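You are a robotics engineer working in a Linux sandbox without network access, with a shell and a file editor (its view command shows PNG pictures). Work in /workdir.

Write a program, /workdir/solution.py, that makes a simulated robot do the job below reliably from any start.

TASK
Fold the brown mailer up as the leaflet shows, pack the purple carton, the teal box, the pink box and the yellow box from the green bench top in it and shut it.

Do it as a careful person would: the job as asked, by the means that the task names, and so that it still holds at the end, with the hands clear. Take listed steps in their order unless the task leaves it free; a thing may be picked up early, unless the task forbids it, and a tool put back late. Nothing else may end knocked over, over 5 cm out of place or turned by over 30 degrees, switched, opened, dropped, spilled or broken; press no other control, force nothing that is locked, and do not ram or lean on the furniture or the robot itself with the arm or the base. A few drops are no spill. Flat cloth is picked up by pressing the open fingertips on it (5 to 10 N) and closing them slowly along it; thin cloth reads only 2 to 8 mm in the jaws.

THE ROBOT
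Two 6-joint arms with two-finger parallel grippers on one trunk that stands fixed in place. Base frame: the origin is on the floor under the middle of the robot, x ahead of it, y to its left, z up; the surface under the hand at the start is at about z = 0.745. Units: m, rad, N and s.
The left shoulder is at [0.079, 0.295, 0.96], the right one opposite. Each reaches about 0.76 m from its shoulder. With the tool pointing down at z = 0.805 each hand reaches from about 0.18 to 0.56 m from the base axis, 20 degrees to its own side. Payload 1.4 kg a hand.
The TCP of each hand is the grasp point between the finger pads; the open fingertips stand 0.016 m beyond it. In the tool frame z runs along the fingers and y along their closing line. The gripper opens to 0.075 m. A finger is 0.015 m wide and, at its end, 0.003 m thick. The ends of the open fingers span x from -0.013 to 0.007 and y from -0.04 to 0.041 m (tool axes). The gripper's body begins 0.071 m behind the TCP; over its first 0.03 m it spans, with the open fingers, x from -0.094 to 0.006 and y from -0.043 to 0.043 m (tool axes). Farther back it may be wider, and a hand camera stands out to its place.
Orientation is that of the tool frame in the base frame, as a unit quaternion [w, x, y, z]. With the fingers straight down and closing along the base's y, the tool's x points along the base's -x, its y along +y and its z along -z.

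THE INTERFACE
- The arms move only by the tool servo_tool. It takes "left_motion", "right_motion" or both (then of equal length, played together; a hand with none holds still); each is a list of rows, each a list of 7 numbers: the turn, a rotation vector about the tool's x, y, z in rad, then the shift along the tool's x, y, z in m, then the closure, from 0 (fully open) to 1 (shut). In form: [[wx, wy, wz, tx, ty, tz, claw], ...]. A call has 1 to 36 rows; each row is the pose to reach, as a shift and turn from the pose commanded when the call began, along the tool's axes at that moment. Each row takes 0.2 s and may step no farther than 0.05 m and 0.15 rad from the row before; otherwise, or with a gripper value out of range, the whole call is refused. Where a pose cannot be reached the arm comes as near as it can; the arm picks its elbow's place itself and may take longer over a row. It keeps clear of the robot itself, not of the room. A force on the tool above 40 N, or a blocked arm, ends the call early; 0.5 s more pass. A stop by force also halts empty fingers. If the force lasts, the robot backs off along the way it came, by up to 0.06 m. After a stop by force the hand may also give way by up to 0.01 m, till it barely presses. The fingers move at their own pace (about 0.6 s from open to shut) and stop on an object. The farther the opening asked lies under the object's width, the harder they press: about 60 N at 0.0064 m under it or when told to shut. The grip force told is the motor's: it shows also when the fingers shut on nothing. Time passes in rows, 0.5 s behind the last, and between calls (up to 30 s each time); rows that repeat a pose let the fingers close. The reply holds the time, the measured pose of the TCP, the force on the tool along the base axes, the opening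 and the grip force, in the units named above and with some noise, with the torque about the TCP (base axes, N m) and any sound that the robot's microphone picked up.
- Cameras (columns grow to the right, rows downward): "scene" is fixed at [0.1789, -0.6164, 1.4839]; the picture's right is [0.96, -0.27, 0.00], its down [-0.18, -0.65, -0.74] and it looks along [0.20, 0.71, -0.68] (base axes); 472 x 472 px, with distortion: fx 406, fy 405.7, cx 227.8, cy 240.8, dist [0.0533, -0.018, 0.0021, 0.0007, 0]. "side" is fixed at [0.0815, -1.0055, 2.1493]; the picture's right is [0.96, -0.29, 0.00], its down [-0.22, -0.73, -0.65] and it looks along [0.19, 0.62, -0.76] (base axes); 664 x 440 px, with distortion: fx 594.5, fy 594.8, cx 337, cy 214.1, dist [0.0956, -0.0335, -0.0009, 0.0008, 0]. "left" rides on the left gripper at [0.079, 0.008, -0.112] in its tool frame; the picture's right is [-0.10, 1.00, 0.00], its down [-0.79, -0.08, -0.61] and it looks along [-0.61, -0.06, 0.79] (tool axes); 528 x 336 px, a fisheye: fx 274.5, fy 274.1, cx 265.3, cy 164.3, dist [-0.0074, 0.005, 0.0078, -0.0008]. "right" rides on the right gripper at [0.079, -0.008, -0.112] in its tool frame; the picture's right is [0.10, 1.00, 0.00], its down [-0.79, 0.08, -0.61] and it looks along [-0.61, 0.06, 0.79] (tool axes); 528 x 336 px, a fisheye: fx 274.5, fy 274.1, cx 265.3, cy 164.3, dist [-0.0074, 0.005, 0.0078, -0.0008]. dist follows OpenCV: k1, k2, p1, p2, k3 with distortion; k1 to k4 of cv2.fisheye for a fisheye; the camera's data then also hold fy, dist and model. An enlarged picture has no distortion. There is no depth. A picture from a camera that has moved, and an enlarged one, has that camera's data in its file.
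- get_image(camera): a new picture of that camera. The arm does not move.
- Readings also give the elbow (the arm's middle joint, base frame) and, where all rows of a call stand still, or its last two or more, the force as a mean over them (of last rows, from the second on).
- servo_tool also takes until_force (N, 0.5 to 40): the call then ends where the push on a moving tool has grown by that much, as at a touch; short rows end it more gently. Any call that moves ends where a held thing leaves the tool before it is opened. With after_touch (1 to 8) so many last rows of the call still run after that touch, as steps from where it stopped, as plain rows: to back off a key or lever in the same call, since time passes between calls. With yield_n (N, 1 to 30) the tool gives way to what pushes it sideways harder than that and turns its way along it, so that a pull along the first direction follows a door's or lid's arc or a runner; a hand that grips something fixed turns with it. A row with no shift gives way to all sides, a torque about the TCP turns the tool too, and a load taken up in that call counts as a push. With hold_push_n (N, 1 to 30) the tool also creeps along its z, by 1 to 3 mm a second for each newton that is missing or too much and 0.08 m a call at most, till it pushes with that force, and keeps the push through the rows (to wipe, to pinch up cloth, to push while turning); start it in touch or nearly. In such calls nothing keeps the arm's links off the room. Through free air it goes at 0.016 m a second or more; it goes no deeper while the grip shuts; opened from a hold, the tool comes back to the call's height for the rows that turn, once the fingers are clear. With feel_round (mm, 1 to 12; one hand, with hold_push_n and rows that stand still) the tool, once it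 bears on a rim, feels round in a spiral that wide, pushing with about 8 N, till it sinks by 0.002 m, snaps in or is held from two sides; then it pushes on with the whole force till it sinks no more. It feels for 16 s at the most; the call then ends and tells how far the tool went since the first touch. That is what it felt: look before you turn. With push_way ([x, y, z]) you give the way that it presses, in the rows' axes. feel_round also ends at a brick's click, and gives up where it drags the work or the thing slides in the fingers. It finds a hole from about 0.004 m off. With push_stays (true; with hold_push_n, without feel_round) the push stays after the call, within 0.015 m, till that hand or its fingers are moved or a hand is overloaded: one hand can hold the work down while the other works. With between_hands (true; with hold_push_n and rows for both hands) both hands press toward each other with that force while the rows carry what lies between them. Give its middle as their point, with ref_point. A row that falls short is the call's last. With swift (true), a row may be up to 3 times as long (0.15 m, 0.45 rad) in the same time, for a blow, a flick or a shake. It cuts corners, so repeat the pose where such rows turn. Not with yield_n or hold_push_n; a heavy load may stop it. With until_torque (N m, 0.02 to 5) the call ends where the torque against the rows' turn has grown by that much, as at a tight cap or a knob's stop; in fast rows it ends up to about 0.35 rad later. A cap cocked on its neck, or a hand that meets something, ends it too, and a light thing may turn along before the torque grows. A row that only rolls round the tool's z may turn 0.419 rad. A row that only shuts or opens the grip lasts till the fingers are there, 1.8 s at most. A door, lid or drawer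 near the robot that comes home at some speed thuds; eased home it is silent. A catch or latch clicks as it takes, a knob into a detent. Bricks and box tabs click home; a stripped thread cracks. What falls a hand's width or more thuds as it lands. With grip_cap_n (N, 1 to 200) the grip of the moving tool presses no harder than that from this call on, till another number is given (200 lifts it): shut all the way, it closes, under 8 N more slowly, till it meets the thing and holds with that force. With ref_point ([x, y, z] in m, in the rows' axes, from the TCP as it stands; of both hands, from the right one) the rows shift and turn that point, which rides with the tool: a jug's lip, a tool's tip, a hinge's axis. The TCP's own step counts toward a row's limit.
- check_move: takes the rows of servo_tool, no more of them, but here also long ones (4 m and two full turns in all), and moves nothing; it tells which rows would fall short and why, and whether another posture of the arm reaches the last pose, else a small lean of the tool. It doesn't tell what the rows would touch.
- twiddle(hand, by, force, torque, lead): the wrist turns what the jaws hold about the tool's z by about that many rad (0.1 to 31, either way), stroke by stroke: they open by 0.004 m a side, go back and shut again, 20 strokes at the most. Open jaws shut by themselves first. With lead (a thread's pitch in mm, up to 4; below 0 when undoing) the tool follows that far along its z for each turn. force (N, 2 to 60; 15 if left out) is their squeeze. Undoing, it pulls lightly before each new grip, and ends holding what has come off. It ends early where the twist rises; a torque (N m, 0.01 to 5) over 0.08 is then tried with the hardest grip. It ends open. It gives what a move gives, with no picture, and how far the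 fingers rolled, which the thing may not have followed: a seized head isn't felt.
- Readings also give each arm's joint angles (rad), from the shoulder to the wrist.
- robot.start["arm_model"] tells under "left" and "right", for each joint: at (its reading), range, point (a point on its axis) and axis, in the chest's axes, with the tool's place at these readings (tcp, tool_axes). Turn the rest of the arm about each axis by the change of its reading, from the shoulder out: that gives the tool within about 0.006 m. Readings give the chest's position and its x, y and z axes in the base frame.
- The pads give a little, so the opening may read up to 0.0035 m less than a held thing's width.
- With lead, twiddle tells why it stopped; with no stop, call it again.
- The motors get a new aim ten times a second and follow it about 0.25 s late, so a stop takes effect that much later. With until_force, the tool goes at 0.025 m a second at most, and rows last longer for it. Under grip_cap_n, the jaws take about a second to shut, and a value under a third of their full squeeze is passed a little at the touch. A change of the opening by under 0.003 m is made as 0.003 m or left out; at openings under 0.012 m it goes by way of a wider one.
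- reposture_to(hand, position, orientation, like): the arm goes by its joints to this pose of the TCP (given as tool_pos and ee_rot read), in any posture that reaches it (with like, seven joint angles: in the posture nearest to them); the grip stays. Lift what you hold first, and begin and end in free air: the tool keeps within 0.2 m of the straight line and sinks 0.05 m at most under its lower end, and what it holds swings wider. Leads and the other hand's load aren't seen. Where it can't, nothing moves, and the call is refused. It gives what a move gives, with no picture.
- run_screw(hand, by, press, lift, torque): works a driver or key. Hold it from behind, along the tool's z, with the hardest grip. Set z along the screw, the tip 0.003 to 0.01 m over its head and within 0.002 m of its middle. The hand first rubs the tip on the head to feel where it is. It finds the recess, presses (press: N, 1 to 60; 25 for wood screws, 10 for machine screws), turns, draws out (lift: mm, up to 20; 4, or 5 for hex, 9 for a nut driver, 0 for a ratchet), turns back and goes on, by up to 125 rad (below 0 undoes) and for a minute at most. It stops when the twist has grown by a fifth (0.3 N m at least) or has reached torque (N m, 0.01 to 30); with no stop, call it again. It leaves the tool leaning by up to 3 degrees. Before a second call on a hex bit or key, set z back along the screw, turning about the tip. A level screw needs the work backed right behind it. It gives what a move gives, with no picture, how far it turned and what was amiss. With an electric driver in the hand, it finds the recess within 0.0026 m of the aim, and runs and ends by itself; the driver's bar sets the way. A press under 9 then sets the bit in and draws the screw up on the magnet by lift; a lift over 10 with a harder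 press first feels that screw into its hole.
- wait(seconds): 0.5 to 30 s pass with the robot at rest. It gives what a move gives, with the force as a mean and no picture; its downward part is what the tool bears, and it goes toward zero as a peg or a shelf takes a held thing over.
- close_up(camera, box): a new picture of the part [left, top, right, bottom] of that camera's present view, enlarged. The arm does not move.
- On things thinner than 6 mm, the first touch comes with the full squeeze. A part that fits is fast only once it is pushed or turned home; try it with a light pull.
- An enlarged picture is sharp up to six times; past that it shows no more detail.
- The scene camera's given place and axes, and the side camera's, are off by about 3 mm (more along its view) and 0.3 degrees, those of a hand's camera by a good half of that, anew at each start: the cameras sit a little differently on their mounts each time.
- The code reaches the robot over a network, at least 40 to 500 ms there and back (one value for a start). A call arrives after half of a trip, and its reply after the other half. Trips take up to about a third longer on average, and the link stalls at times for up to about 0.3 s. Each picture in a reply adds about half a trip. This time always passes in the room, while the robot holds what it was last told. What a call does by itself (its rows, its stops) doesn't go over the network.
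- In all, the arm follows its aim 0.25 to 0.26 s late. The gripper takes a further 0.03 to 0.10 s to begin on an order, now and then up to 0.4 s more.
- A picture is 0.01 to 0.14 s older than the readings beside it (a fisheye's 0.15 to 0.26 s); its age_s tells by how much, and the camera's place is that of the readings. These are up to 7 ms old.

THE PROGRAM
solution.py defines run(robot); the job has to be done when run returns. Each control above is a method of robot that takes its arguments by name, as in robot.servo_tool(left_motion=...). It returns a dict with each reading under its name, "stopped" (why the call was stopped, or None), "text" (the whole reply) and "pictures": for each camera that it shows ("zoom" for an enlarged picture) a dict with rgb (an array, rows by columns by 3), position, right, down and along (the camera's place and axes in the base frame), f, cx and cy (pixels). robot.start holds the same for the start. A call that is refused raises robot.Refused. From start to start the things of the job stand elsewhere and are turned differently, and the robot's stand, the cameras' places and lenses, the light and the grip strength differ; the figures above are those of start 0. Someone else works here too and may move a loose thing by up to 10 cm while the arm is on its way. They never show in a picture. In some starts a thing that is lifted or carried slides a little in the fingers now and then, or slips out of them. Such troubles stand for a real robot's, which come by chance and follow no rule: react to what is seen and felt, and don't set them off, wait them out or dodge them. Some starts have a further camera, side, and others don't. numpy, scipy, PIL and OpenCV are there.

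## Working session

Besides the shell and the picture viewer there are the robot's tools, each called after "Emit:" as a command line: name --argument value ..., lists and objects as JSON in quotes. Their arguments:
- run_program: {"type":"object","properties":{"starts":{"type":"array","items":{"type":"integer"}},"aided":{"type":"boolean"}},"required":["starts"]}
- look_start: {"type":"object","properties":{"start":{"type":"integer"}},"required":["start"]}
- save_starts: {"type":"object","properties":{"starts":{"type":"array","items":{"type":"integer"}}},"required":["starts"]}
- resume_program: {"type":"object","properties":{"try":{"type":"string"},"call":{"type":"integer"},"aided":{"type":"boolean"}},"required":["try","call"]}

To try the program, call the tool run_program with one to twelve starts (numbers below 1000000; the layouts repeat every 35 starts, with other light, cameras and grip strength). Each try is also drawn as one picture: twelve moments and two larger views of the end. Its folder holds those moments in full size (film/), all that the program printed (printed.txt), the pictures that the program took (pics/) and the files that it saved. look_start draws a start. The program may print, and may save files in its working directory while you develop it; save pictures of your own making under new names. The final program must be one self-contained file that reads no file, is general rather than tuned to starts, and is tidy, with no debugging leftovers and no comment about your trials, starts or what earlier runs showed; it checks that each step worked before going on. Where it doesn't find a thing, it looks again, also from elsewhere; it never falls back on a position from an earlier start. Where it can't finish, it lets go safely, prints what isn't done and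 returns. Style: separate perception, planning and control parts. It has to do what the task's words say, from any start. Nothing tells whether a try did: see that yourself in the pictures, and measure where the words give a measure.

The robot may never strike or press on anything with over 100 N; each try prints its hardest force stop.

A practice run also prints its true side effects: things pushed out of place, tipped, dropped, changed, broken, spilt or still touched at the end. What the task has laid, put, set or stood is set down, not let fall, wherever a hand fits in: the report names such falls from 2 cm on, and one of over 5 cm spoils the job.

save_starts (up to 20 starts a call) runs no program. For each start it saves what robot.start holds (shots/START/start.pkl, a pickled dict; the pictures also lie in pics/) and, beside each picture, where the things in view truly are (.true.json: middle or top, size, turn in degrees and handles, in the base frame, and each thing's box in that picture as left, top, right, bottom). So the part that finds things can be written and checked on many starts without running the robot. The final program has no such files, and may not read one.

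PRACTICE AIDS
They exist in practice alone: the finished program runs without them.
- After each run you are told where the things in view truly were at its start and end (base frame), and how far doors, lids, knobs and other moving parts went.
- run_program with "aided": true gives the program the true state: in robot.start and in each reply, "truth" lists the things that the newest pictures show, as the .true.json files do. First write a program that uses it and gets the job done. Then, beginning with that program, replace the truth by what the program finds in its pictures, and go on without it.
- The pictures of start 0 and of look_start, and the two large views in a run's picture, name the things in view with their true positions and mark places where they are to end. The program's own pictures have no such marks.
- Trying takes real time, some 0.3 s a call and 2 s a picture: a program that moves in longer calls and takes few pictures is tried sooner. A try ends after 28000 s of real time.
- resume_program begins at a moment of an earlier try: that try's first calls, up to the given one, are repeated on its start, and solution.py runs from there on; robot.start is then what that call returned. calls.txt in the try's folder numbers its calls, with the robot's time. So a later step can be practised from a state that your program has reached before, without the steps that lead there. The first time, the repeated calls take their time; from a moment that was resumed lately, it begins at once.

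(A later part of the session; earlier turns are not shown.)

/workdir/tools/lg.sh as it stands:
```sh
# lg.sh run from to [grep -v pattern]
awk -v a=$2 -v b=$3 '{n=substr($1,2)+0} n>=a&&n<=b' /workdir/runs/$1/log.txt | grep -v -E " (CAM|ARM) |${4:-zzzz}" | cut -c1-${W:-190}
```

Emit:
run_program --starts '[0,19,21,24,1,14,25,9]' --aided true

```text
start 0: the program ran to its end; ended at 165 s after 122 calls; force stops 0; side effects: none; picture: runs/071_start0/film.png
truly, at the start (base frame, m): brown mailer middle [0.436, 0.137, 0.746], turned 158.0 degrees; purple carton middle [0.554, -0.167, 0.759], turned 34.0 degrees; brown mailer inside top [0.435, 0.133, 0.748], turned 158.0 degrees; teal box middle [0.269, -0.225, 0.753], turned 92.0 degrees; pink box middle [0.279, 0.354, 0.753], turned -42.0 degrees; yellow box middle [0.543, 0.309, 0.753], turned 91.0 degrees; brown mailer right lid wing middle [0.262, 0.008, 0.746], turned to 0.0 degrees (shut 90.0, open 0.0); brown mailer tuck flap middle [0.333, -0.115, 0.746], turned to -0.0 degrees (shut 90.0, open 0.0); brown mailer lid middle [0.366, -0.034, 0.746], turned to -0.0 degrees (shut 90.0, open 0.0); brown mailer right outer wall middle [0.314, 0.187, 0.746], turned to -0.0 degrees (shut 90.0, open 0.0); brown mailer right wall top middle [0.279, 0.201, 0.746], turned to 0.0 degrees (shut 90.0, open 0.0); brown mailer right front ear middle [0.359, 0.268, 0.746], turned to -0.0 degrees (shut 90.0, open 0.0); brown mailer right back ear middle [0.289, 0.098, 0.746], turned to 0.0 degrees (shut 90.0, open 0.0); brown mailer right inner wall middle [0.245, 0.215, 0.746], turned to 0.0 degrees (shut 90.0, open 0.0); brown mailer back wall middle [0.401, 0.051, 0.746], turned to -0.0 degrees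 (shut 90.0, open 0.0); brown mailer front wall middle [0.471, 0.223, 0.746], turned to 0.0 degrees (shut 90.0, open 0.0)
truly, at the end (base frame, m): brown mailer middle [0.436, 0.137, 0.747], turned 158.0 degrees; purple carton middle [0.554, -0.167, 0.759], turned 34.0 degrees; brown mailer inside top [0.435, 0.133, 0.748], turned 158.0 degrees; teal box middle [0.372, 0.023, 0.756], turned -135.0 degrees; pink box middle [0.287, 0.45, 0.753], turned -31.0 degrees; yellow box middle [0.367, 0.449, 0.753], turned 102.0 degrees; brown mailer back wall middle [0.401, 0.05, 0.747], turned to -0.0 degrees (shut 90.0, open 0.0); brown mailer lid middle [0.367, -0.034, 0.747], turned to 0.0 degrees (shut 90.0, open 0.0); brown mailer right back ear middle [0.289, 0.098, 0.747], turned to 0.0 degrees (shut 90.0, open 0.0); brown mailer right lid wing middle [0.263, 0.008, 0.747], turned to 0.0 degrees (shut 90.0, open 0.0); brown mailer tuck flap middle [0.333, -0.115, 0.747], turned to 0.0 degrees (shut 90.0, open 0.0); brown mailer left back ear middle [0.514, 0.006, 0.747], turned to 0.0 degrees (shut 90.0, open 0.0); brown mailer left lid wing middle [0.47, -0.077, 0.747], turned to 0.0 degrees (shut 90.0, open 0.0); brown mailer right outer wall middle [0.314, 0.187, 0.747], turned to -0.0 degrees (shut 90.0, open 0.0); brown mailer right wall top middle [0.279, 0.201, 0.747], turned to -0.0 degrees (shut 90.0, open 0.0); brown mailer right front ear middle [0.359, 0.267, 0.747], turned to -0.0 degrees (shut 90.0, open 0.0)
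truly, parts that move: brown mailer right lid wing turns from 90 (shut) to 0 (open) degrees: 0 at the start, 0 to 0 on the way, 0 at the end; brown mailer tuck flap turns from 90 (shut) to 0 (open) degrees: -0 at the start, -0 to -0 on the way, 0 at the end; brown mailer lid turns from 90 (shut) to 0 (open) degrees: -0 at the start, -0 to -0 on the way, 0 at the end; brown mailer right outer wall turns from 90 (shut) to 0 (open) degrees: -0 at the start, -0 to -0 on the way, -0 at the end; brown mailer right wall top turns from 90 (shut) to 0 (open) degrees: 0 at the start, 0 to 0 on the way, -0 at the end; brown mailer right front ear turns from 90 (shut) to 0 (open) degrees: -0 at the start, -0 to -0 on the way, -0 at the end; brown mailer right back ear turns from 90 (shut) to 0 (open) degrees: 0 at the start, 0 to 0 on the way, 0 at the end; brown mailer right inner wall turns from 90 (shut) to 0 (open) degrees: 0 at the start, 0 to 0 on the way, 0 at the end
^^^^^^^^^^^^^^^^^^^^^^^^^^^^^^^^^^^^^^^^^^^^^^^^^^^^^^^^^^^^^^^^
  File "solution.py", line 2017, in move
    try: move0(frame,**k)
         ~~~~~^^^^^^^^^^^
  File "solution.py", line 1179, in move
    self._play(rows + rows[-1:] * hold, {} if grip is None else {"grip_cap_n": grip}, carrying)
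    ~~~~~~~~~~^^^^^^^^^^^^^^^^^^^^^^^^^^^^^^^^^^^^^^^^^^^^^^^^^^^^^^^^^^^^^^^^^^^^^^^^^^^^^^^^^
  File "solution.py", line 1235, in _play
    raise Slipped(stop) if "left the tool" in stop else Failed(stop or "an arm fell short")
<run_path>.Failed: an arm fell short

During handling of the above exception, another exception occurred:

Traceback (most recent call last):
  File "solution.py", line 2086, in run
    try: step()
         ~~~~^^
  File "solution.py", line 1584, in clear_bench
    self.park(box)
    ~~~~~~~~~^^^^^
  File "solution.py", line 1576, in park
    self.let_go()
    ~~~~~~~~~~~^^
  File "solution.py", line 1342, in let_go
    self.rig.move(**{name: [free, free, free.backed(60)]})
    ~~~~~~~~~~~~~^^^^^^^^^^^^^^^^^^^^^^^^^^^^^^^^^^^^^^^^^
  File "solution.py", line 2017, in move
    try: move0(frame,**k)
         ~~~~~^^^^^^^^^^^
  File "solution.py", line 1179, in move
    self._play(rows + rows[-1:] * hold, {} if grip is None else {"grip_cap_n": grip}, carrying)
    ~~~~~~~~~~^^^^^^^^^^^^^^^^^^^^^^^^^^^^^^^^^^^^^^^^^^^^^^^^^^^^^^^^^^^^^^^^^^^^^^^^^^^^^^^^^
  File "solution.py", line 1235, in _play
    raise Slipped(stop) if "left the tool" in stop else Failed(stop or "an arm fell short")
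<run_path>.Failed: an arm fell short

During handling of the above exception, another exception occurred:

Traceback (most recent call last):
  File "solution.py", line 2088, in run
    print(f'Stopped in {name}: {e}');save('failed');job.let_go();break
                                                    ~~~~~~~~~~^^
  File "solution.py", line 1342, in let_go
    self.rig.move(**{name: [free, free, free.backed(60)]})
    ~~~~~~~~~~~~~^^^^^^^^^^^^^^^^^^^^^^^^^^^^^^^^^^^^^^^^^
  File "solution.py", line 2017, in move
    try: move0(frame,**k)
         ~~~~~^^^^^^^^^^^
  File "solution.py", line 1179, in move
    self._play(rows + rows[-1:] * hold, {} if grip is None else {"grip_cap_n": grip}, carrying)
    ~~~~~~~~~~^^^^^^^^^^^^^^^^^^^^^^^^^^^^^^^^^^^^^^^^^^^^^^^^^^^^^^^^^^^^^^^^^^^^^^^^^^^^^^^^^
  File "solution.py", line 1235, in _play
    raise Slipped(stop) if "left the tool" in stop else Failed(stop or "an arm fell short")
<run_path>.Failed: an arm fell short

start 19: the program ran to its end; ended at 289 s after 171 calls; force stops 0; side effects: none; picture: runs/071_start19/film.png
truly, at the start (base frame, m): brown mailer middle [0.434, -0.046, 0.746], turned -60.0 degrees; purple carton middle [0.734, -0.324, 0.759], turned -156.0 degrees; brown mailer inside top [0.438, -0.044, 0.748], turned -60.0 degrees; teal box middle [0.646, -0.239, 0.753], turned -98.0 degrees; pink box middle [0.555, 0.272, 0.753], turned -33.0 degrees; yellow box middle [0.373, 0.295, 0.753], turned 22.0 degrees; brown mailer left wall top middle [0.35, 0.102, 0.746], turned to 0.0 degrees (shut 90.0, open 0.0); brown mailer left inner wall middle [0.332, 0.133, 0.746], turned to 0.0 degrees (shut 90.0, open 0.0); brown mailer left outer wall middle [0.368, 0.069, 0.746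], turned to -0.0 degrees (shut 90.0, open 0.0); brown mailer left front ear middle [0.294, 0.014, 0.746], turned to -0.0 degrees (shut 90.0, open 0.0); brown mailer left back ear middle [0.453, 0.105, 0.746], turned to 0.0 degrees (shut 90.0, open 0.0); brown mailer front wall middle [0.354, -0.092, 0.746], turned to 0.0 degrees (shut 90.0, open 0.0); brown mailer right front ear middle [0.415, -0.197, 0.746], turned to -0.0 degrees (shut 90.0, open 0.0); brown mailer back wall middle [0.515, 0.001, 0.746], turned to -0.0 degrees (shut 90.0, open 0.0); brown mailer left lid wing middle [0.539, 0.143, 0.746], turned to 0.0 degrees (shut 90.0, open 0.0); brown mailer right outer wall middle [0.5, -0.161, 0.746], turned to -0.0 degrees (shut 90.0, open 0.0)
truly, at the end (base frame, m): brown mailer middle [0.411, 0.01, 0.746], turned -65.0 degrees; purple carton middle [0.38, 0.016, 0.762], turned -92.0 degrees; brown mailer inside top [0.414, 0.011, 0.748], turned -65.0 degrees; teal box middle [0.539, 0.363, 0.753], turned -76.0 degrees; pink box middle [0.457, 0.364, 0.753], turned -78.0 degrees; yellow box middle [0.378, 0.366, 0.753], turned 104.0 degrees; brown mailer left inner wall middle [0.323, 0.197, 0.747], turned to 0.0 degrees (shut 90.0, open 0.0); brown mailer left wall top middle [0.338, 0.163, 0.747], turned to 0.0 degrees (shut 90.0, open 0.0); brown mailer right front ear middle [0.379, -0.139, 0.747], turned to 0.0 degrees (shut 90.0, open 0.0); brown mailer left outer wall middle [0.354, 0.129, 0.747], turned to 0.0 degrees (shut 90.0, open 0.0); brown mailer left back ear middle [0.442, 0.158, 0.747], turned to 0.0 degrees (shut 90.0, open 0.0); brown mailer left front ear middle [0.276, 0.08, 0.747], turned to 0.1 degrees (shut 90.0, open 0.0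); brown mailer right inner wall middle [0.499, -0.177, 0.747], turned to 0.0 degrees (shut 90.0, open 0.0); brown mailer right wall top middle [0.483, -0.144, 0.747], turned to 0.0 degrees (shut 90.0, open 0.0); brown mailer right outer wall middle [0.467, -0.11, 0.747], turned to 0.0 degrees (shut 90.0, open 0.0); brown mailer left lid wing middle [0.53, 0.19, 0.747], turned to 0.0 degrees (shut 90.0, open 0.0)
truly, parts that move: brown mailer left wall top turns from 90 (shut) to 0 (open) degrees: 0 at the start, 0 to 0 on the way, 0 at the end; brown mailer left inner wall turns from 90 (shut) to 0 (open) degrees: 0 at the start, 0 to 0 on the way, 0 at the end; brown mailer left outer wall turns from 90 (shut) to 0 (open) degrees: -0 at the start, -0 to 0.1 on the way, 0 at the end; brown mailer left front ear turns from 90 (shut) to 0 (open) degrees: -0 at the start, -0 to 0.1 on the way, 0.1 at the end; brown mailer left back ear turns from 90 (shut) to 0 (open) degrees: 0 at the start, 0 to 0 on the way, 0 at the end; brown mailer front wall turns from 90 (shut) to 0 (open) degrees: 0 at the start, 0 to 0 on the way, 0 at the end; brown mailer right front ear turns from 90 (shut) to 0 (open) degrees: -0 at the start, -0 to -0 on the way, 0 at the end; brown mailer back wall turns from 90 (shut) to 0 (open) degrees: -0 at the start, -0 to -0 on the way, -0 at the end
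Stopped in clear the boxes out of the way: the purple carton could not be moved

start 21: the program ran to its end; ended at 401 s after 268 calls; force stops 0; side effects: none; picture: runs/071_start21/film.png
truly, at the start (base frame, m): brown mailer middle [0.319, -0.107, 0.746], turned -91.0 degrees; purple carton middle [0.205, -0.401, 0.759], turned -131.0 degrees; brown mailer inside top [0.323, -0.108, 0.748], turned -91.0 degrees; teal box middle [0.469, -0.407, 0.753], turned -118.0 degrees; pink box middle [0.418, 0.184, 0.753], turned -13.0 degrees; yellow box middle [0.531, 0.131, 0.753], turned 114.0 degrees; brown mailer right wall top middle [0.316, -0.277, 0.746], turned to 0.0 degrees (shut 90.0, open 0.0); brown mailer right outer wall middle [0.317, -0.24, 0.746], turned to -0.0 degrees (shut 90.0, open 0.0); brown mailer left wall top middle [0.323, 0.062, 0.746], turned to 0.0 degrees (shut 90.0, open 0.0); brown mailer left outer wall middle [0.322, 0.025, 0.746], turned to -0.0 degrees (shut 90.0, open 0.0); brown mailer right inner wall middle [0.315, -0.314, 0.746], turned to 0.0 degrees (shut 90.0, open 0.0); brown mailer left front ear middle [0.23, 0.016, 0.746], turned to -0.0 degrees (shut 90.0, open 0.0); brown mailer left inner wall middle [0.323, 0.099, 0.746], turned to 0.0 degrees (shut 90.0, open 0.0); brown mailer right front ear middle [0.225, -0.227, 0.746], turned to -0.0 degrees (shut 90.0, open 0.0); brown mailer right back ear middle [0.409, -0.231, 0.746], turned to 0.0 degrees (shut 90.0, open 0.0); brown mailer left back ear middle [0.413, 0.012, 0.746], turned to 0.0 degrees (shut 90.0, open 0.0)
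truly, at the end (base frame, m): brown mailer middle [0.369, 0.01, 0.747], turned -46.0 degrees; purple carton middle [0.524, 0.359, 0.759], turned -75.0 degrees; brown mailer inside top [0.372, 0.013, 0.748], turned -46.0 degrees; teal box middle [0.616, 0.358, 0.753], turned -75.0 degrees; pink box middle [0.356, 0.355, 0.753], turned 105.0 degrees; yellow box middle [0.434, 0.356, 0.753], turned 104.0 degrees; brown mailer left back ear middle [0.351, 0.161, 0.747], turned to -0.0 degrees (shut 90.0, open 0.0); brown mailer left inner wall middle [0.226, 0.16, 0.747], turned to -0.0 degrees (shut 90.0, open 0.0); brown mailer right front ear middle [0.387, -0.141, 0.747], turned to 0.2 degrees (shut 90.0, open 0.0); brown mailer left wall top middle [0.251, 0.133, 0.747], turned to 0.0 degrees (shut 90.0, open 0.0); brown mailer left lid wing middle [0.425, 0.219, 0.747], turned to 0.1 degrees (shut 90.0, open 0.0); brown mailer left outer wall middle [0.277, 0.106, 0.747], turned to 0.0 degrees (shut 90.0, open 0.0); brown mailer front wall middle [0.302, -0.054, 0.747], turned to 0.1 degrees (shut 90.0, open 0.0); brown mailer right outer wall middle [0.461, -0.085, 0.747], turned to 0.0 degrees (shut 90.0, open 0.0); brown mailer right wall top middle [0.486, -0.112, 0.747], turned to 0.2 degrees (shut 90.0, open 0.0); brown mailer right inner wall middle [0.512, -0.139, 0.747], turned to -0.0 degrees (shut 90.0, open 0.0)
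truly, parts that move: brown mailer right wall top turns from 90 (shut) to 0 (open) degrees: 0 at the start, 0 to 0.2 on the way, 0.2 at the end; brown mailer right outer wall turns from 90 (shut) to 0 (open) degrees: -0 at the start, -0 to 0.1 on the way, 0 at the end; brown mailer left wall top turns from 90 (shut) to 0 (open) degrees: 0 at the start, 0 to 0.1 on the way, 0 at the end; brown mailer left outer wall turns from 90 (shut) to 0 (open) degrees: -0 at the start, -0 to 0.1 on the way, 0 at the end; brown mailer right inner wall turns from 90 (shut) to 0 (open) degrees: 0 at the start, 0 to 0 on the way, -0 at the end; brown mailer left front ear turns from 90 (shut) to 0 (open) degrees: -0 at the start, -0 to -0 on the way, 0 at the end; brown mailer left inner wall turns from 90 (shut) to 0 (open) degrees: 0 at the start, 0 to 0 on the way, -0 at the end; brown mailer right front ear turns from 90 (shut) to 0 (open) degrees: -0 at the start, -0 to 0.2 on the way, 0.2 at the end
Trying again: an arm fell short.
Trying again: an arm fell short.
Trying again: an arm fell short.
Trying again: an arm fell short.
Trying again: an arm fell short.
Trying again: an arm fell short.
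Trying again: an arm fell short.
Trying again: an arm fell short.
Trying again: an arm fell short.
Stopped in raise the front wall: the front wall does not stand

start 24: the program ran to its end; ended at 1196 s after 520 calls; force stops 1, the hardest at 40 N; side effects: none; picture: runs/071_start24/film.png
truly, at the start (base frame, m): brown mailer middle [0.458, -0.006, 0.746], turned -87.0 degrees; purple carton middle [0.341, -0.218, 0.759], turned -82.0 degrees; brown mailer inside top [0.462, -0.006, 0.748], turned -87.0 degrees; teal box middle [0.63, -0.205, 0.753], turned -29.0 degrees; pink box middle [0.526, 0.39, 0.753], turned -1.0 degrees; yellow box middle [0.625, 0.235, 0.753], turned 108.0 degrees; brown mailer right front ear middle [0.373, -0.132, 0.746], turned to -0.0 degrees (shut 90.0, open 0.0); brown mailer front wall middle [0.366, -0.011, 0.746], turned to 0.0 degrees (shut 90.0, open 0.0); brown mailer right outer wall middle [0.465, -0.139, 0.746], turned to -0.0 degrees (shut 90.0, open 0.0); brown mailer right wall top middle [0.467, -0.176, 0.746], turned to 0.0 degrees (shut 90.0, open 0.0); brown mailer left front ear middle [0.36, 0.11, 0.746], turned to -0.0 degrees (shut 90.0, open 0.0); brown mailer right inner wall middle [0.469, -0.213, 0.746], turned to 0.0 degrees (shut 90.0, open 0.0); brown mailer left outer wall middle [0.451, 0.126, 0.746], turned to -0.0 degrees (shut 90.0, open 0.0); brown mailer right back ear middle [0.556, -0.123, 0.746], turned to 0.0 degrees (shut 90.0, open 0.0); brown mailer back wall middle [0.551, -0.001, 0.746], turned to -0.0 degrees (shut 90.0, open 0.0); brown mailer left inner wall middle [0.447, 0.2, 0.746], turned to 0.0 degrees (shut 90.0, open 0.0)
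truly, at the end (base frame, m): brown mailer middle [0.423, -0.015, 0.747], turned -77.0 degrees; purple carton middle [0.506, 0.444, 0.759], turned -75.0 degrees; brown mailer inside top [0.427, -0.014, 0.748], turned -77.0 degrees; teal box middle [0.595, 0.442, 0.753], turned -74.0 degrees; pink box middle [0.342, 0.437, 0.753], turned -60.0 degrees; yellow box middle [0.419, 0.439, 0.753], turned 104.0 degrees; brown mailer right front ear middle [0.379, -0.122, 0.788], turned to 91.6 degrees (shut 90.0, open 0.0); brown mailer left inner wall middle [0.376, 0.186, 0.747], turned to -0.2 degrees (shut 90.0, open 0.0); brown mailer left wall top middle [0.384, 0.15, 0.747], turned to 0.5 degrees (shut 90.0, open 0.0); brown mailer left lid wing middle [0.484, 0.115, 0.868], turned to -1.5 degrees (shut 90.0, open 0.0); brown mailer left front ear middle [0.336, 0.06, 0.788], turned to 93.8 degrees (shut 90.0, open 0.0); brown mailer right inner wall middle [0.47, -0.216, 0.748], turned to 0.3 degrees (shut 90.0, open 0.0); brown mailer left outer wall middle [0.393, 0.114, 0.747], turned to -0.0 degrees (shut 90.0, open 0.0); brown mailer right wall top middle [0.462, -0.18, 0.747], turned to 0.3 degrees (shut 90.0, open 0.0); brown mailer left back ear middle [0.44, 0.09, 0.784], turned to 81.6 degrees (shut 90.0, open 0.0); brown mailer right outer wall middle [0.453, -0.144, 0.747], turned to 0.5 degrees (shut 90.0, open 0.0)
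truly, parts that move: brown mailer right front ear turns from 90 (shut) to 0 (open) degrees: -0 at the start, -2.5 to 169.7 on the way, 91.6 at the end; brown mailer front wall turns from 90 (shut) to 0 (open) degrees: 0 at the start, 0 to 135.7 on the way, 39.4 at the end; brown mailer right outer wall turns from 90 (shut) to 0 (open) degrees: -0 at the start, -0 to 0.9 on the way, 0.5 at the end; brown mailer right wall top turns from 90 (shut) to 0 (open) degrees: 0 at the start, -0.1 to 0.8 on the way, 0.3 at the end; brown mailer left front ear turns from 90 (shut) to 0 (open) degrees: -0 at the start, -2.5 to 164.9 on the way, 93.8 at the end; brown mailer right inner wall turns from 90 (shut) to 0 (open) degrees: 0 at the start, -0.1 to 0.8 on the way, 0.3 at the end; brown mailer left outer wall turns from 90 (shut) to 0 (open) degrees: -0 at the start, -0 to 2.3 on the way, -0 at the end; brown mailer right back ear turns from 90 (shut) to 0 (open) degrees: 0 at the start, -11.1 to 142.6 on the way, 84.7 at the end
Trying again: stopped in row 7 (right hand): the arm was blocked (hand on something outside); the commanded pose is now the measured one.
Trying again: stopped in row 7 (right hand): the arm was blocked (hand on something outside); the commanded pose is now the measured one.
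Trying again: stopped in row 7 (right hand): the arm was blocked (hand on something outside); the commanded pose is now the measured one.
Trying again: stopped in row 7 (right hand): the arm was blocked (hand on something outside); the commanded pose is now the measured one.
Trying again: stopped in row 7 (right hand): the arm was blocked (hand on something outside); the commanded pose is now the measured one.
Trying again: stopped in row 4 (left hand): the force on the tool passed its limit at 40 N (the readings are from after the stop); the commanded pose is now the measured one.
Trying again: a pose is out of reach.
Trying again: the right side wall is not between the fingers.
Trying again: a pose is out of reach.
Trying again: a pose is out of reach.
Stopped in roll the side walls in: the right side wall is not locked

start 1: the program ran to its end; ended at 831 s after 412 calls; force stops 3, the hardest at 40 N; side effects: none; picture: runs/071_start1/film.png
truly, at the start (base frame, m): brown mailer middle [0.339, 0.056, 0.746], turned -81.0 degrees; purple carton middle [0.51, -0.233, 0.759], turned 2.0 degrees; brown mailer inside top [0.343, 0.056, 0.748], turned -81.0 degrees; teal box middle [0.408, -0.24, 0.753], turned -2.0 degrees; pink box middle [0.496, 0.334, 0.753], turned 79.0 degrees; yellow box middle [0.388, 0.398, 0.753], turned 115.0 degrees; brown mailer right front ear middle [0.269, -0.079, 0.746], turned to -0.0 degrees (shut 90.0, open 0.0); brown mailer right outer wall middle [0.361, -0.075, 0.746], turned to -0.0 degrees (shut 90.0, open 0.0); brown mailer front wall middle [0.248, 0.04, 0.746], turned to 0.0 degrees (shut 90.0, open 0.0); brown mailer right wall top middle [0.367, -0.112, 0.746], turned to 0.0 degrees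 (shut 90.0, open 0.0); brown mailer right inner wall middle [0.373, -0.148, 0.746], turned to 0.0 degrees (shut 90.0, open 0.0); brown mailer left outer wall middle [0.318, 0.186, 0.746], turned to -0.0 degrees (shut 90.0, open 0.0); brown mailer left wall top middle [0.312, 0.223, 0.746], turned to 0.0 degrees (shut 90.0, open 0.0); brown mailer left front ear middle [0.229, 0.16, 0.746], turned to -0.0 degrees (shut 90.0, open 0.0); brown mailer right back ear middle [0.449, -0.049, 0.746], turned to 0.0 degrees (shut 90.0, open 0.0); brown mailer left inner wall middle [0.306, 0.259, 0.746], turned to 0.0 degrees (shut 90.0, open 0.0)
truly, at the end (base frame, m): brown mailer middle [0.382, 0.002, 0.746], turned -89.0 degrees; purple carton middle [0.528, 0.446, 0.759], turned 104.0 degrees; brown mailer inside top [0.386, 0.002, 0.748], turned -89.0 degrees; teal box middle [0.439, 0.438, 0.753], turned 106.0 degrees; pink box middle [0.357, 0.44, 0.753], turned 106.0 degrees; yellow box middle [0.279, 0.438, 0.753], turned 152.0 degrees; brown mailer left inner wall middle [0.38, 0.209, 0.747], turned to -0.2 degrees (shut 90.0, open 0.0); brown mailer right front ear middle [0.319, -0.119, 0.779], turned to -0.7 degrees (shut 90.0, open 0.0); brown mailer right inner wall middle [0.384, -0.204, 0.748], turned to 0.7 degrees (shut 90.0, open 0.0); brown mailer left wall top middle [0.38, 0.172, 0.747], turned to 0.3 degrees (shut 90.0, open 0.0); brown mailer right wall top middle [0.383, -0.167, 0.747], turned to 0.7 degrees (shut 90.0, open 0.0); brown mailer left front ear middle [0.343, 0.094, 0.783], turned to 97.4 degrees (shut 90.0, open 0.0); brown mailer left outer wall middle [0.381, 0.135, 0.747], turned to 0.0 degrees (shut 90.0, open 0.0); brown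 mailer right outer wall middle [0.383, -0.13, 0.747], turned to 0.1 degrees (shut 90.0, open 0.0); brown mailer left lid wing middle [0.503, 0.116, 0.855], turned to -1.1 degrees (shut 90.0, open 0.0); brown mailer left back ear middle [0.457, 0.124, 0.774], turned to -3.5 degrees (shut 90.0, open 0.0)
truly, parts that move: brown mailer right front ear turns from 90 (shut) to 0 (open) degrees: -0 at the start, -4.9 to -0 on the way, -0.7 at the end; brown mailer right outer wall turns from 90 (shut) to 0 (open) degrees: -0 at the start, -0 to 1.3 on the way, 0.1 at the end; brown mailer front wall turns from 90 (shut) to 0 (open) degrees: 0 at the start, 0 to 137.2 on the way, 91.2 at the end; brown mailer right wall top turns from 90 (shut) to 0 (open) degrees: 0 at the start, -0.1 to 0.9 on the way, 0.7 at the end; brown mailer right inner wall turns from 90 (shut) to 0 (open) degrees: 0 at the start, -0.1 to 1 on the way, 0.7 at the end; brown mailer left outer wall turns from 90 (shut) to 0 (open) degrees: -0 at the start, -0 to 0.8 on the way, 0 at the end; brown mailer left wall top turns from 90 (shut) to 0 (open) degrees: 0 at the start, -0.2 to 1.2 on the way, 0.3 at the end; brown mailer left front ear turns from 90 (shut) to 0 (open) degrees: -0 at the start, -4.9 to 172 on the way, 97.4 at the end
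Trying again: stopped in row 2 (left hand): the force on the tool passed its limit at 40 N (the readings are from after the stop); the commanded pose is now the measured one.
Trying again: stopped in row 4 (left hand): the force on the tool passed its limit at 40 N (the readings are from after the stop); the commanded pose is now the measured one.
Trying again: stopped in row 3 (left hand): the force on the tool passed its limit at 40 N (the readings are from after the stop); the commanded pose is now the measured one.
Stopped in fold the ears in: a left ear stands out

start 14: the program ran to its end; ended at 749 s after 371 calls; force stops 1, the hardest at 40 N; side effects: none; picture: runs/071_start14/film.png
truly, at the start (base frame, m): brown mailer middle [0.421, -0.035, 0.746], turned -95.0 degrees; purple carton middle [0.645, -0.241, 0.759], turned -104.0 degrees; brown mailer inside top [0.425, -0.035, 0.748], turned -95.0 degrees; teal box middle [0.679, -0.337, 0.753], turned 113.0 degrees; pink box middle [0.689, 0.142, 0.753], turned -81.0 degrees; yellow box middle [0.687, 0.26, 0.753], turned 175.0 degrees; brown mailer right inner wall middle [0.404, -0.241, 0.746], turned to 0.0 degrees (shut 90.0, open 0.0); brown mailer left inner wall middle [0.438, 0.171, 0.746], turned to 0.0 degrees (shut 90.0, open 0.0); brown mailer right wall top middle [0.407, -0.204, 0.746], turned to 0.0 degrees (shut 90.0, open 0.0); brown mailer right front ear middle [0.32, -0.149, 0.746], turned to -0.0 degrees (shut 90.0, open 0.0); brown mailer left wall top middle [0.435, 0.134, 0.746], turned to 0.0 degrees (shut 90.0, open 0.0); brown mailer left front ear middle [0.34, 0.093, 0.746], turned to -0.0 degrees (shut 90.0, open 0.0); brown mailer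 right outer wall middle [0.41, -0.167, 0.746], turned to -0.0 degrees (shut 90.0, open 0.0); brown mailer left outer wall middle [0.432, 0.097, 0.746], turned to -0.0 degrees (shut 90.0, open 0.0)
truly, at the end (base frame, m): brown mailer middle [0.389, 0.002, 0.747], turned -91.0 degrees; purple carton middle [0.539, 0.411, 0.759], turned -76.0 degrees; brown mailer inside top [0.393, 0.002, 0.748], turned -91.0 degrees; teal box middle [0.618, 0.381, 0.753], turned 108.0 degrees; pink box middle [0.449, 0.412, 0.753], turned -76.0 degrees; yellow box middle [0.372, 0.412, 0.753], turned -90.0 degrees; brown mailer right front ear middle [0.323, -0.118, 0.779], turned to -0.9 degrees (shut 90.0, open 0.0); brown mailer left inner wall middle [0.392, 0.209, 0.747], turned to -0.1 degrees (shut 90.0, open 0.0); brown mailer right inner wall middle [0.386, -0.205, 0.748], turned to 0.7 degrees (shut 90.0, open 0.0); brown mailer left wall top middle [0.391, 0.172, 0.747], turned to 0.8 degrees (shut 90.0, open 0.0); brown mailer right wall top middle [0.387, -0.168, 0.747], turned to 0.7 degrees (shut 90.0, open 0.0); brown mailer left front ear middle [0.352, 0.094, 0.783], turned to 97.7 degrees (shut 90.0, open 0.0); brown mailer left lid wing middle [0.487, 0.113, 0.866], turned to 0.2 degrees (shut 90.0, open 0.0); brown mailer right lid wing middle [0.484, -0.112, 0.867], turned to 1.2 degrees (shut 90.0, open 0.0); brown mailer left outer wall middle [0.391, 0.134, 0.747], turned to -0.0 degrees (shut 90.0, open 0.0); brown mailer right outer wall middle [0.387, -0.131, 0.747], turned to 0.2 degrees (shut 90.0, open 0.0)
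truly, parts that move: brown mailer right inner wall turns from 90 (shut) to 0 (open) degrees: 0 at the start, 0 to 0.8 on the way, 0.7 at the end; brown mailer left inner wall turns from 90 (shut) to 0 (open) degrees: 0 at the start, -0.1 to 0 on the way, -0.1 at the end; brown mailer right wall top turns from 90 (shut) to 0 (open) degrees: 0 at the start, 0 to 0.8 on the way, 0.7 at the end; brown mailer right front ear turns from 90 (shut) to 0 (open) degrees: -0 at the start, -4.5 to 0.1 on the way, -0.9 at the end; brown mailer left wall top turns from 90 (shut) to 0 (open) degrees: 0 at the start, -0.1 to 1 on the way, 0.8 at the end; brown mailer left front ear turns from 90 (shut) to 0 (open) degrees: -0 at the start, -4.5 to 172 on the way, 97.7 at the end; brown mailer right outer wall turns from 90 (shut) to 0 (open) degrees: -0 at the start, -0 to 0.7 on the way, 0.2 at the end; brown mailer left outer wall turns from 90 (shut) to 0 (open) degrees: -0 at the start, -0 to 1.8 on the way, -0 at the end
Trying again: stopped in row 5 (left hand): the force on the tool passed its limit at 40 N (the readings are from after the stop); the commanded pose is now the measured one.
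Trying again: a pose is out of reach.
Trying again: a pose is out of reach.
Trying again: a pose is out of reach.
Trying again: a pose is out of reach.
Stopped in fold the ears in: a left ear stands out

start 25: the program ran to its end; ended at 790 s after 381 calls; force stops 2, the hardest at 40 N; side effects: none; picture: runs/071_start25/film.png
truly, at the start (base frame, m): brown mailer middle [0.355, 0.199, 0.746], turned -163.0 degrees; purple carton middle [0.537, -0.166, 0.759], turned -20.0 degrees; brown mailer inside top [0.356, 0.196, 0.748], turned -163.0 degrees; teal box middle [0.204, -0.155, 0.753], turned 143.0 degrees; pink box middle [0.234, 0.367, 0.753], turned -16.0 degrees; yellow box middle [0.338, 0.476, 0.753], turned 75.0 degrees; brown mailer right lid wing middle [0.301, -0.01, 0.746], turned to 0.0 degrees (shut 90.0, open 0.0); brown mailer front wall middle [0.328, 0.288, 0.746], turned to 0.0 degrees (shut 90.0, open 0.0); brown mailer right back ear middle [0.266, 0.076, 0.746], turned to 0.0 degrees (shut 90.0, open 0.0); brown mailer right front ear middle [0.212, 0.252, 0.746], turned to -0.0 degrees (shut 90.0, open 0.0); brown mailer right outer wall middle [0.228, 0.161, 0.746], turned to -0.0 degrees (shut 90.0, open 0.0); brown mailer lid middle [0.409, 0.023, 0.746], turned to -0.0 degrees (shut 90.0, open 0.0); brown mailer back wall middle [0.382, 0.11, 0.746], turned to -0.0 degrees (shut 90.0, open 0.0); brown mailer right wall top middle [0.193, 0.15, 0.746], turned to -0.0 degrees (shut 90.0, open 0.0); brown mailer left front ear middle [0.444, 0.322, 0.746], turned to -0.0 degrees (shut 90.0, open 0.0); brown mailer right inner wall middle [0.157, 0.139, 0.746], turned to -0.0 degrees (shut 90.0, open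 0.0)
truly, at the end (base frame, m): brown mailer middle [0.376, 0.067, 0.747], turned -38.0 degrees; purple carton middle [0.499, 0.448, 0.759], turned -76.0 degrees; brown mailer inside top [0.379, 0.07, 0.748], turned -38.0 degrees; teal box middle [0.316, 0.505, 0.753], turned 132.0 degrees; pink box middle [0.412, 0.449, 0.753], turned -77.0 degrees; yellow box middle [0.282, 0.45, 0.753], turned 149.0 degrees; brown mailer left back ear middle [0.338, 0.214, 0.747], turned to 0.2 degrees (shut 90.0, open 0.0); brown mailer left lid wing middle [0.403, 0.281, 0.747], turned to 0.1 degrees (shut 90.0, open 0.0); brown mailer left inner wall middle [0.215, 0.195, 0.747], turned to -0.0 degrees (shut 90.0, open 0.0); brown mailer left wall top middle [0.243, 0.173, 0.747], turned to 0.1 degrees (shut 90.0, open 0.0); brown mailer left outer wall middle [0.273, 0.149, 0.747], turned to -0.0 degrees (shut 90.0, open 0.0); brown mailer back wall middle [0.434, 0.14, 0.747], turned to 0.1 degrees (shut 90.0, open 0.0); brown mailer lid middle [0.491, 0.211, 0.747], turned to -0.1 degrees (shut 90.0, open 0.0); brown mailer left front ear middle [0.225, 0.071, 0.754], turned to 0.1 degrees (shut 90.0, open 0.0); brown mailer right front ear middle [0.415, -0.08, 0.754], turned to 0.1 degrees (shut 90.0, open 0.0); brown mailer tuck flap middle [0.546, 0.28, 0.747], turned to 0.1 degrees (shut 90.0, open 0.0)
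truly, parts that move: brown mailer right lid wing turns from 90 (shut) to 0 (open) degrees: 0 at the start, 0 to 0.1 on the way, 0.1 at the end; brown mailer front wall turns from 90 (shut) to 0 (open) degrees: 0 at the start, 0 to 35 on the way, 14 at the end; brown mailer right back ear turns from 90 (shut) to 0 (open) degrees: 0 at the start, -0.1 to 0.3 on the way, 0.3 at the end; brown mailer right front ear turns from 90 (shut) to 0 (open) degrees: -0 at the start, -0 to 0.2 on the way, 0.1 at the end; brown mailer right outer wall turns from 90 (shut) to 0 (open) degrees: -0 at the start, -0 to 0.6 on the way, 0.1 at the end; brown mailer lid turns from 90 (shut) to 0 (open) degrees: -0 at the start, -0.1 to -0 on the way, -0.1 at the end; brown mailer back wall turns from 90 (shut) to 0 (open) degrees: -0 at the start, -0.1 to 0.1 on the way, 0.1 at the end; brown mailer right wall top turns from 90 (shut) to 0 (open) degrees: -0 at the start, -0.1 to 0.2 on the way, -0.1 at the end
Trying again: stopped in row 4 (left hand): the force on the tool passed its limit at 40 N (the readings are from after the stop); the commanded pose is now the measured one.
Trying again: stopped in row 3 (left hand): the force on the tool passed its limit at 40 N (the readings are from after the stop); the commanded pose is now the measured one.
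Stopped in raise the front wall: the front wall does not stand

start 9: the program ran to its end; ended at 904 s after 438 calls; force stops 0; side effects: none; picture: runs/071_start9/film.png
truly, at the start (base frame, m): brown mailer middle [0.444, -0.113, 0.746], turned -103.0 degrees; purple carton middle [0.503, -0.398, 0.759], turned -50.0 degrees; brown mailer inside top [0.448, -0.114, 0.748], turned -103.0 degrees; teal box middle [0.624, -0.368, 0.753], turned -21.0 degrees; pink box middle [0.431, 0.31, 0.753], turned 16.0 degrees; yellow box middle [0.422, 0.194, 0.753], turned -173.0 degrees; brown mailer left front ear middle [0.382, 0.026, 0.746], turned to -0.0 degrees (shut 90.0, open 0.0); brown mailer left wall top middle [0.482, 0.053, 0.746], turned to 0.0 degrees (shut 90.0, open 0.0); brown mailer left outer wall middle [0.474, 0.016, 0.746], turned to -0.0 degrees (shut 90.0, open 0.0); brown mailer left inner wall middle [0.491, 0.088, 0.746], turned to 0.0 degrees (shut 90.0, open 0.0); brown mailer front wall middle [0.354, -0.092, 0.746], turned to 0.0 degrees (shut 90.0, open 0.0); brown mailer left back ear middle [0.561, -0.015, 0.746], turned to 0.0 degrees (shut 90.0, open 0.0); brown mailer right inner wall middle [0.398, -0.314, 0.746], turned to 0.0 degrees (shut 90.0, open 0.0); brown mailer right front ear middle [0.328, -0.211, 0.746], turned to -0.0 degrees (shut 90.0, open 0.0); brown mailer right wall top middle [0.406, -0.278, 0.746], turned to 0.0 degrees (shut 90.0, open 0.0); brown mailer back wall middle [0.535, -0.134, 0.746], turned to -0.0 degrees (shut 90.0, open 0.0)
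truly, at the end (base frame, m): brown mailer middle [0.433, -0.016, 0.746], turned -73.0 degrees; purple carton middle [0.536, 0.362, 0.759], turned -74.0 degrees; brown mailer inside top [0.437, -0.015, 0.748], turned -73.0 degrees; teal box middle [0.614, 0.33, 0.753], turned 104.0 degrees; pink box middle [0.366, 0.358, 0.753], turned -90.0 degrees; yellow box middle [0.445, 0.36, 0.753], turned -75.0 degrees; brown mailer left inner wall middle [0.373, 0.182, 0.747], turned to -0.2 degrees (shut 90.0, open 0.0); brown mailer right front ear middle [0.395, -0.128, 0.787], turned to 87.6 degrees (shut 90.0, open 0.0); brown mailer left wall top middle [0.384, 0.147, 0.747], turned to 0.5 degrees (shut 90.0, open 0.0); brown mailer left lid wing middle [0.487, 0.118, 0.868], turned to -1.5 degrees (shut 90.0, open 0.0); brown mailer left front ear middle [0.337, 0.063, 0.786], turned to 71.5 degrees (shut 90.0, open 0.0); brown mailer left outer wall middle [0.395, 0.111, 0.747], turned to 0.1 degrees (shut 90.0, open 0.0); brown mailer left back ear middle [0.444, 0.092, 0.784], turned to 77.8 degrees (shut 90.0, open 0.0); brown mailer right inner wall middle [0.493, -0.214, 0.748], turned to 0.3 degrees (shut 90.0, open 0.0); brown mailer right wall top middle [0.482, -0.179, 0.747], turned to 0.2 degrees (shut 90.0, open 0.0); brown mailer right outer wall middle [0.471, -0.143, 0.747], turned to 0.5 degrees (shut 90.0, open 0.0)
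truly, parts that move: brown mailer left front ear turns from 90 (shut) to 0 (open) degrees: -0 at the start, -6.3 to 158.4 on the way, 71.5 at the end; brown mailer left wall top turns from 90 (shut) to 0 (open) degrees: 0 at the start, 0 to 1.2 on the way, 0.5 at the end; brown mailer left outer wall turns from 90 (shut) to 0 (open) degrees: -0 at the start, -0 to 2.6 on the way, 0.1 at the end; brown mailer left inner wall turns from 90 (shut) to 0 (open) degrees: 0 at the start, -0.2 to 0 on the way, -0.2 at the end; brown mailer front wall turns from 90 (shut) to 0 (open) degrees: 0 at the start, -0.2 to 138 on the way, 37.6 at the end; brown mailer left back ear turns from 90 (shut) to 0 (open) degrees: 0 at the start, -3.2 to 156.8 on the way, 77.8 at the end; brown mailer right inner wall turns from 90 (shut) to 0 (open) degrees: 0 at the start, 0 to 1 on the way, 0.3 at the end; brown mailer right front ear turns from 90 (shut) to 0 (open) degrees: -0 at the start, -6.3 to 155.9 on the way, 87.6 at the end
Trying again: a pose is out of reach.
Trying again: a pose is out of reach.
Trying again: the right side wall is not between the fingers.
Trying again: a pose is out of reach.
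Trying again: a pose is out of reach.
Stopped in roll the side walls in: the right side wall is not locked
```

```bash
cd /workdir; for s in 0 19 21; do echo "=== $s"; grep -E '!!|BENCH' runs/071_start$s/log.txt | cut -c1-330 | head -9; done
```

```text
=== 0
#62 66s BENCH (180 680 635)
#78 93s !! PRINT Trying again: the pink box is not in the jaws.
#116 159s !! right hand out of reach, approached as far as the arm can: row 8 (row 8: the arm would meet the other arm; short by 0.005 m and 0.0 rad)
#116 159s !! failed set_down an arm fell short
#116 159s !! PRINT Trying again: an arm fell short.
#119 162s !! right hand out of reach, approached as far as the arm can: row 3 (row 3: the arm would meet the other arm; short by 0.047 m and 0.035 rad)
#119 162s !! failed let_go an arm fell short
#119 162s !! PRINT Stopped in clear the boxes out of the way: an arm fell short
#122 165s !! right hand out of reach, approached as far as the arm can: row 3 (row 3: the arm would meet the other arm; short by 0.049 m and 0.035 rad)
=== 19
#62 71s BENCH (265 775 495)
#167 283s !! PRINT Stopped in clear the boxes out of the way: the purple carton could not be moved
=== 21
#64 67s BENCH (150 640 485)
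#158 246s !! left hand out of reach, approached as far as the arm can: row 12 (row 12: the arm would meet the other arm; short by 0.011 m and 0.017 rad)
#158 246s !! failed lift_front_edge an arm fell short
#158 246s !! PRINT Trying again: an arm fell short.
#170 263s !! left hand out of reach, approached as far as the arm can: row 12 (row 12: the arm would meet the other arm; short by 0.017 m and 0.017 rad)
#170 263s !! failed lift_front_edge an arm fell short
#170 263s !! PRINT Trying again: an arm fell short.
#182 280s !! left hand out of reach, approached as far as the arm can: row 12 (row 12: the arm would meet the other arm; short by 0.016 m and 0.017 rad)
#182 280s !! failed lift_front_edge an arm fell short
```

```bash
cd /workdir; W=150 sh tools/lg.sh 071_start0 72 80; W=150 sh tools/lg.sh 071_start0 100 117;  echo; W=150 sh tools/lg.sh 071_start19 120 167 "travel|set_down|pick" | head -30; echo; W=150 sh tools/lg.sh 071_start21 152 158
```

```text
#72 82s travel l(230 -139 89)e(-2 -1 0) | 
#74 83s BOX pink True (270 345 48) d(-2.8 1.1 -0.3) 
#75 85s transfer l(231 -139 4)e(3 -1 -2) | pi(343 394 8 -39 0)
#76 86s transfer l(231 -139 4)e(-1 -0 0) | 
#77 91s transfer l(231 -139 4)e(-2 -1 1) | 
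#78 93s transfer l(231 -139 89)e(-8 -7 0) | 
#78 93s !! PRINT Trying again: the pink box is not in the jaws.
#79 94s let_go l(231 -139 89)e(-2 -1 1) r(-44 500 190)e(-0 2 -1) | 
#80 95s let_go l(231 -139 149)e(-8 -5 4) | 
#100 127s transfer l(-33 -202 5)e(0 -1 3) | 
#101 128s transfer l(-33 -202 5)e(-5 -3 4) | 
#102 132s transfer l(-33 -202 5)e(-6 -5 4)w36.6 | ye(542 311 8 94 0)
#103 135s transfer l(176 -266 36)e(2 -1 -3)w36.6 | ye(367 451 33 104 2)
#104 136s set_down l(176 -266 8)e(3 1 1)F(0 0 -2)w36.6 | ye(365 449 9 104 2)
#105 139s set_down l(190 -256 92)e(-2 -3 3) | 
#106 140s park l(173 -76 180)e(-4 1 -0) | 
#107 142s travel r(-6 388 86)e(-4 -2 -2) | 
#109 143s BOX teal True (264 -234 2) d(1.3 1.5 -0.8) 
#110 145s transfer r(21 401 6)e(1 2 -1) | 
#111 146s transfer r(21 401 6)e(-4 -2 0) | 
#112 148s transfer r(21 401 6)e(2 1 1) | 
#113 151s transfer r(21 401 6)e(5 4 1)w38.7 | 
#114 156s transfer r(7 133 25)e(2 0 -1)w38.7 | te(371 23 25 -137 1)
#115 157s set_down r(7 133 9)e(2 -1 3)F(0 0 -2)w38.7 | te(372 23 11 -135 0)
#116 159s !! right hand out of reach, approached as far as the arm can: row 8 (row 8: the arm would meet the other arm; short by 0.005 m and 0.0 rad)
#116 159s !! failed set_down an arm fell short
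#116 159s !! PRINT Trying again: an arm fell short.
#117 160s let_go l(173 -76 180)e(-2 2 4) r(28 123 65)e(0 3 0) | 

#122 196s BOX purple True (630 -310 115) d(2.7 3.1 -1.0) 
#123 198s transfer r(339 34 13)e(4 2 7) | 
#124 199s transfer r(339 34 13)e(2 4 7) | 
#125 200s transfer r(339 34 13)e(-1 -1 1) | 
#126 205s transfer r(339 34 13)e(-3 -3 -1)w27.0 | 
#127 209s transfer r(-78 -13 29)e(1 -1 -1)w27.0 | M(411 9 2 -65 0) pu(380 15 31 -61 1)
#130 215s park r(122 -222 180)e(4 0 -2) | 
#133 220s BOX purple True (368 14 33) d(0.1 -0.2 2.0) 
#134 222s transfer l(-78 -14 14)e(1 2 -0) | 
#135 223s transfer l(-78 -14 14)e(-1 -1 -1) | 
#136 228s transfer l(-78 -14 14)e(-2 -3 -1)w27.0 | pu(377 17 17 -58 0)
#137 230s transfer l(-79 -15 28)e(2 -1 -4)w27.0 | pu(378 15 28 -92 1)
#143 238s BOX purple True (368 14 1) d(0.9 -0.1 2.0) 
#144 240s transfer l(-78 -15 14)e(0 2 0) | 
#145 241s transfer l(-78 -15 14)e(-1 -0 1) | 
#146 246s transfer l(-78 -15 14)e(-2 -1 0)w27.4 | 
#147 247s transfer l(-78 -15 29)e(-0 -1 -4)w27.0 | pu(380 16 28 -93 1)
#152 254s BOX purple True (371 16 0) d(0.8 -1.0 2.0) 
#153 257s transfer l(-77 -12 14)e(2 0 -1) | 
#154 258s transfer l(-77 -12 14)e(-3 0 -2) | 
#155 259s transfer l(-77 -12 14)e(4 2 2) | 
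#156 263s transfer l(-77 -12 14)e(8 4 3)w27.0 | pu(381 12 17 -95 1)
#157 264s transfer l(-73 -7 32)e(-0 -1 -4)w27.0 | pu(378 17 29 -95 2)
#162 272s BOX purple True (370 16 -1) d(1.8 -0.3 2.0) 
#163 274s transfer l(-78 -12 14)e(1 -0 0) | 
#164 278s transfer l(-78 -12 14)e(1 -0 -1)w27.0 | 
#165 280s transfer l(-77 -13 28)e(-5 -1 -9)w27.0 | pu(375 20 23 -92 2)
#167 283s !! PRINT Stopped in clear the boxes out of the way: the purple carton could not be moved

#156 239s LOOK stroke d(-0.6 1.0 0.1)  mis 0.002 0.1s 
#157 243s lift_front_edge r(145 -240 180)e(-1 -1 -2) | 
#158 246s !! left hand out of reach, approached as far as the arm can: row 12 (row 12: the arm would meet the other arm; short by 0.011 m and 0.017 ra
#158 246s !! failed lift_front_edge an arm fell short
#158 246s !! PRINT Trying again: an arm fell short.
```

```bash
cd /workdir; for s in 24 1 14 25 9; do echo "=== $s"; grep -E '!!|BENCH|STEP' runs/071_start$s/log.txt | grep -v -E "PRINT Trying again: stopped|^#[0-9]+ [0-9]+s !! stopped|STEP (find|clear)" | cut -c1-170 | head -22; done
```

```text
=== 24
#63 97s BENCH (290 785 595)
#132 268s == STEP raise the front wall | 
#181 368s !! failed push_over stopped in row 7 (right hand): the arm was blocked (hand on something outside); the commanded pose is now the measured one
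#199 409s !! failed push_over stopped in row 7 (right hand): the arm was blocked (hand on something outside); the commanded pose is now the measured one
#218 451s !! failed push_over stopped in row 7 (right hand): the arm was blocked (hand on something outside); the commanded pose is now the measured one
#236 492s !! failed push_over stopped in row 7 (right hand): the arm was blocked (hand on something outside); the commanded pose is now the measured one
#252 531s !! failed push_over stopped in row 7 (right hand): the arm was blocked (hand on something outside); the commanded pose is now the measured one
#270 571s !! failed push_over stopped in row 4 (left hand): the force on the tool passed its limit at 40 N (the readings are from after the stop); the commanded pose is n
#324 711s == STEP raise the back wall | 
#345 783s == STEP fold the ears in | 
#373 864s LOOK fold_ears d(0.4 -0.3 0.4) f=80/89 b=67/66 Lfe=106/94 Lbe=92/88 mis 0.002 0.7s !! OFF
#415 971s !! failed fold_ear a pose is out of reach
#415 971s !! PRINT Trying again: a pose is out of reach.
#450 1058s == STEP roll the side walls in | 
#467 1099s !! PRINT Trying again: the right side wall is not between the fingers.
#488 1134s !! failed roll_side a pose is out of reach
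#488 1134s !! PRINT Trying again: a pose is out of reach.
#507 1167s !! failed roll_side a pose is out of reach
#507 1167s !! PRINT Trying again: a pose is out of reach.
#517 1184s !! PRINT Stopped in roll the side walls in: the right side wall is not locked
=== 1
#63 73s BENCH (185 680 640)
#110 168s !! failed set_down stopped in row 2 (left hand): the force on the tool passed its limit at 40 N (the readings are from after the stop); the commanded pose is no
#146 243s == STEP raise the front wall | 
#212 354s !! failed push_over stopped in row 4 (left hand): the force on the tool passed its limit at 40 N (the readings are from after the stop); the commanded pose is n
#232 391s !! failed push_over stopped in row 3 (left hand): the force on the tool passed its limit at 40 N (the readings are from after the stop); the commanded pose is n
#286 514s == STEP raise the back wall | 
#308 581s == STEP fold the ears in | 
#337 652s LOOK fold_ears d(0.6 -1.5 -0.4) f=81/92 b=66/66 Lfe=108/98 Lbe=1/-0 mis 0.002 0.5s !! OFF
#409 823s !! PRINT Stopped in fold the ears in: a left ear stands out
=== 14
#63 82s BENCH (280 775 540)
#72 94s BOX teal True (672 -333 33) d(5.2 -3.4 9.0) !! OFF
#159 328s == STEP raise the front wall | 
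#225 448s !! failed push_over stopped in row 5 (left hand): the force on the tool passed its limit at 40 N (the readings are from after the stop); the commanded pose is n
#257 519s == STEP raise the back wall | 
#278 586s == STEP fold the ears in | 
#294 620s !! failed fold_ear a pose is out of reach
#294 620s !! PRINT Trying again: a pose is out of reach.
#316 655s !! failed fold_ear a pose is out of reach
#316 655s !! PRINT Trying again: a pose is out of reach.
#337 689s !! failed fold_ear a pose is out of reach
#337 689s !! PRINT Trying again: a pose is out of reach.
#358 724s !! failed fold_ear a pose is out of reach
#358 724s !! PRINT Trying again: a pose is out of reach.
#368 740s !! PRINT Stopped in fold the ears in: a left ear stands out
=== 25
#64 84s BENCH (150 615 635)
#136 242s == STEP raise the front wall | 
#214 381s !! failed push_over stopped in row 4 (left hand): the force on the tool passed its limit at 40 N (the readings are from after the stop); the commanded pose is n
#367 764s !! failed push_over stopped in row 3 (left hand): the force on the tool passed its limit at 40 N (the readings are from after the stop); the commanded pose is n
#378 781s !! PRINT Stopped in raise the front wall: the front wall does not stand
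=== 9
#64 87s BENCH (285 790 485)
#136 252s == STEP raise the front wall | 
#245 483s == STEP raise the back wall | 
#265 551s == STEP fold the ears in | 
#281 586s !! failed fold_ear a pose is out of reach
#281 586s !! PRINT Trying again: a pose is out of reach.
#332 700s !! failed fold_ear a pose is out of reach
#332 700s !! PRINT Trying again: a pose is out of reach.
#365 778s == STEP roll the side walls in | 
#381 813s !! PRINT Trying again: the right side wall is not between the fingers.
#403 845s !! failed roll_side a pose is out of reach
#403 845s !! PRINT Trying again: a pose is out of reach.
#424 878s !! failed roll_side a pose is out of reach
#424 878s !! PRINT Trying again: a pose is out of reach.
#435 894s !! PRINT Stopped in roll the side walls in: the right side wall is not locked
```

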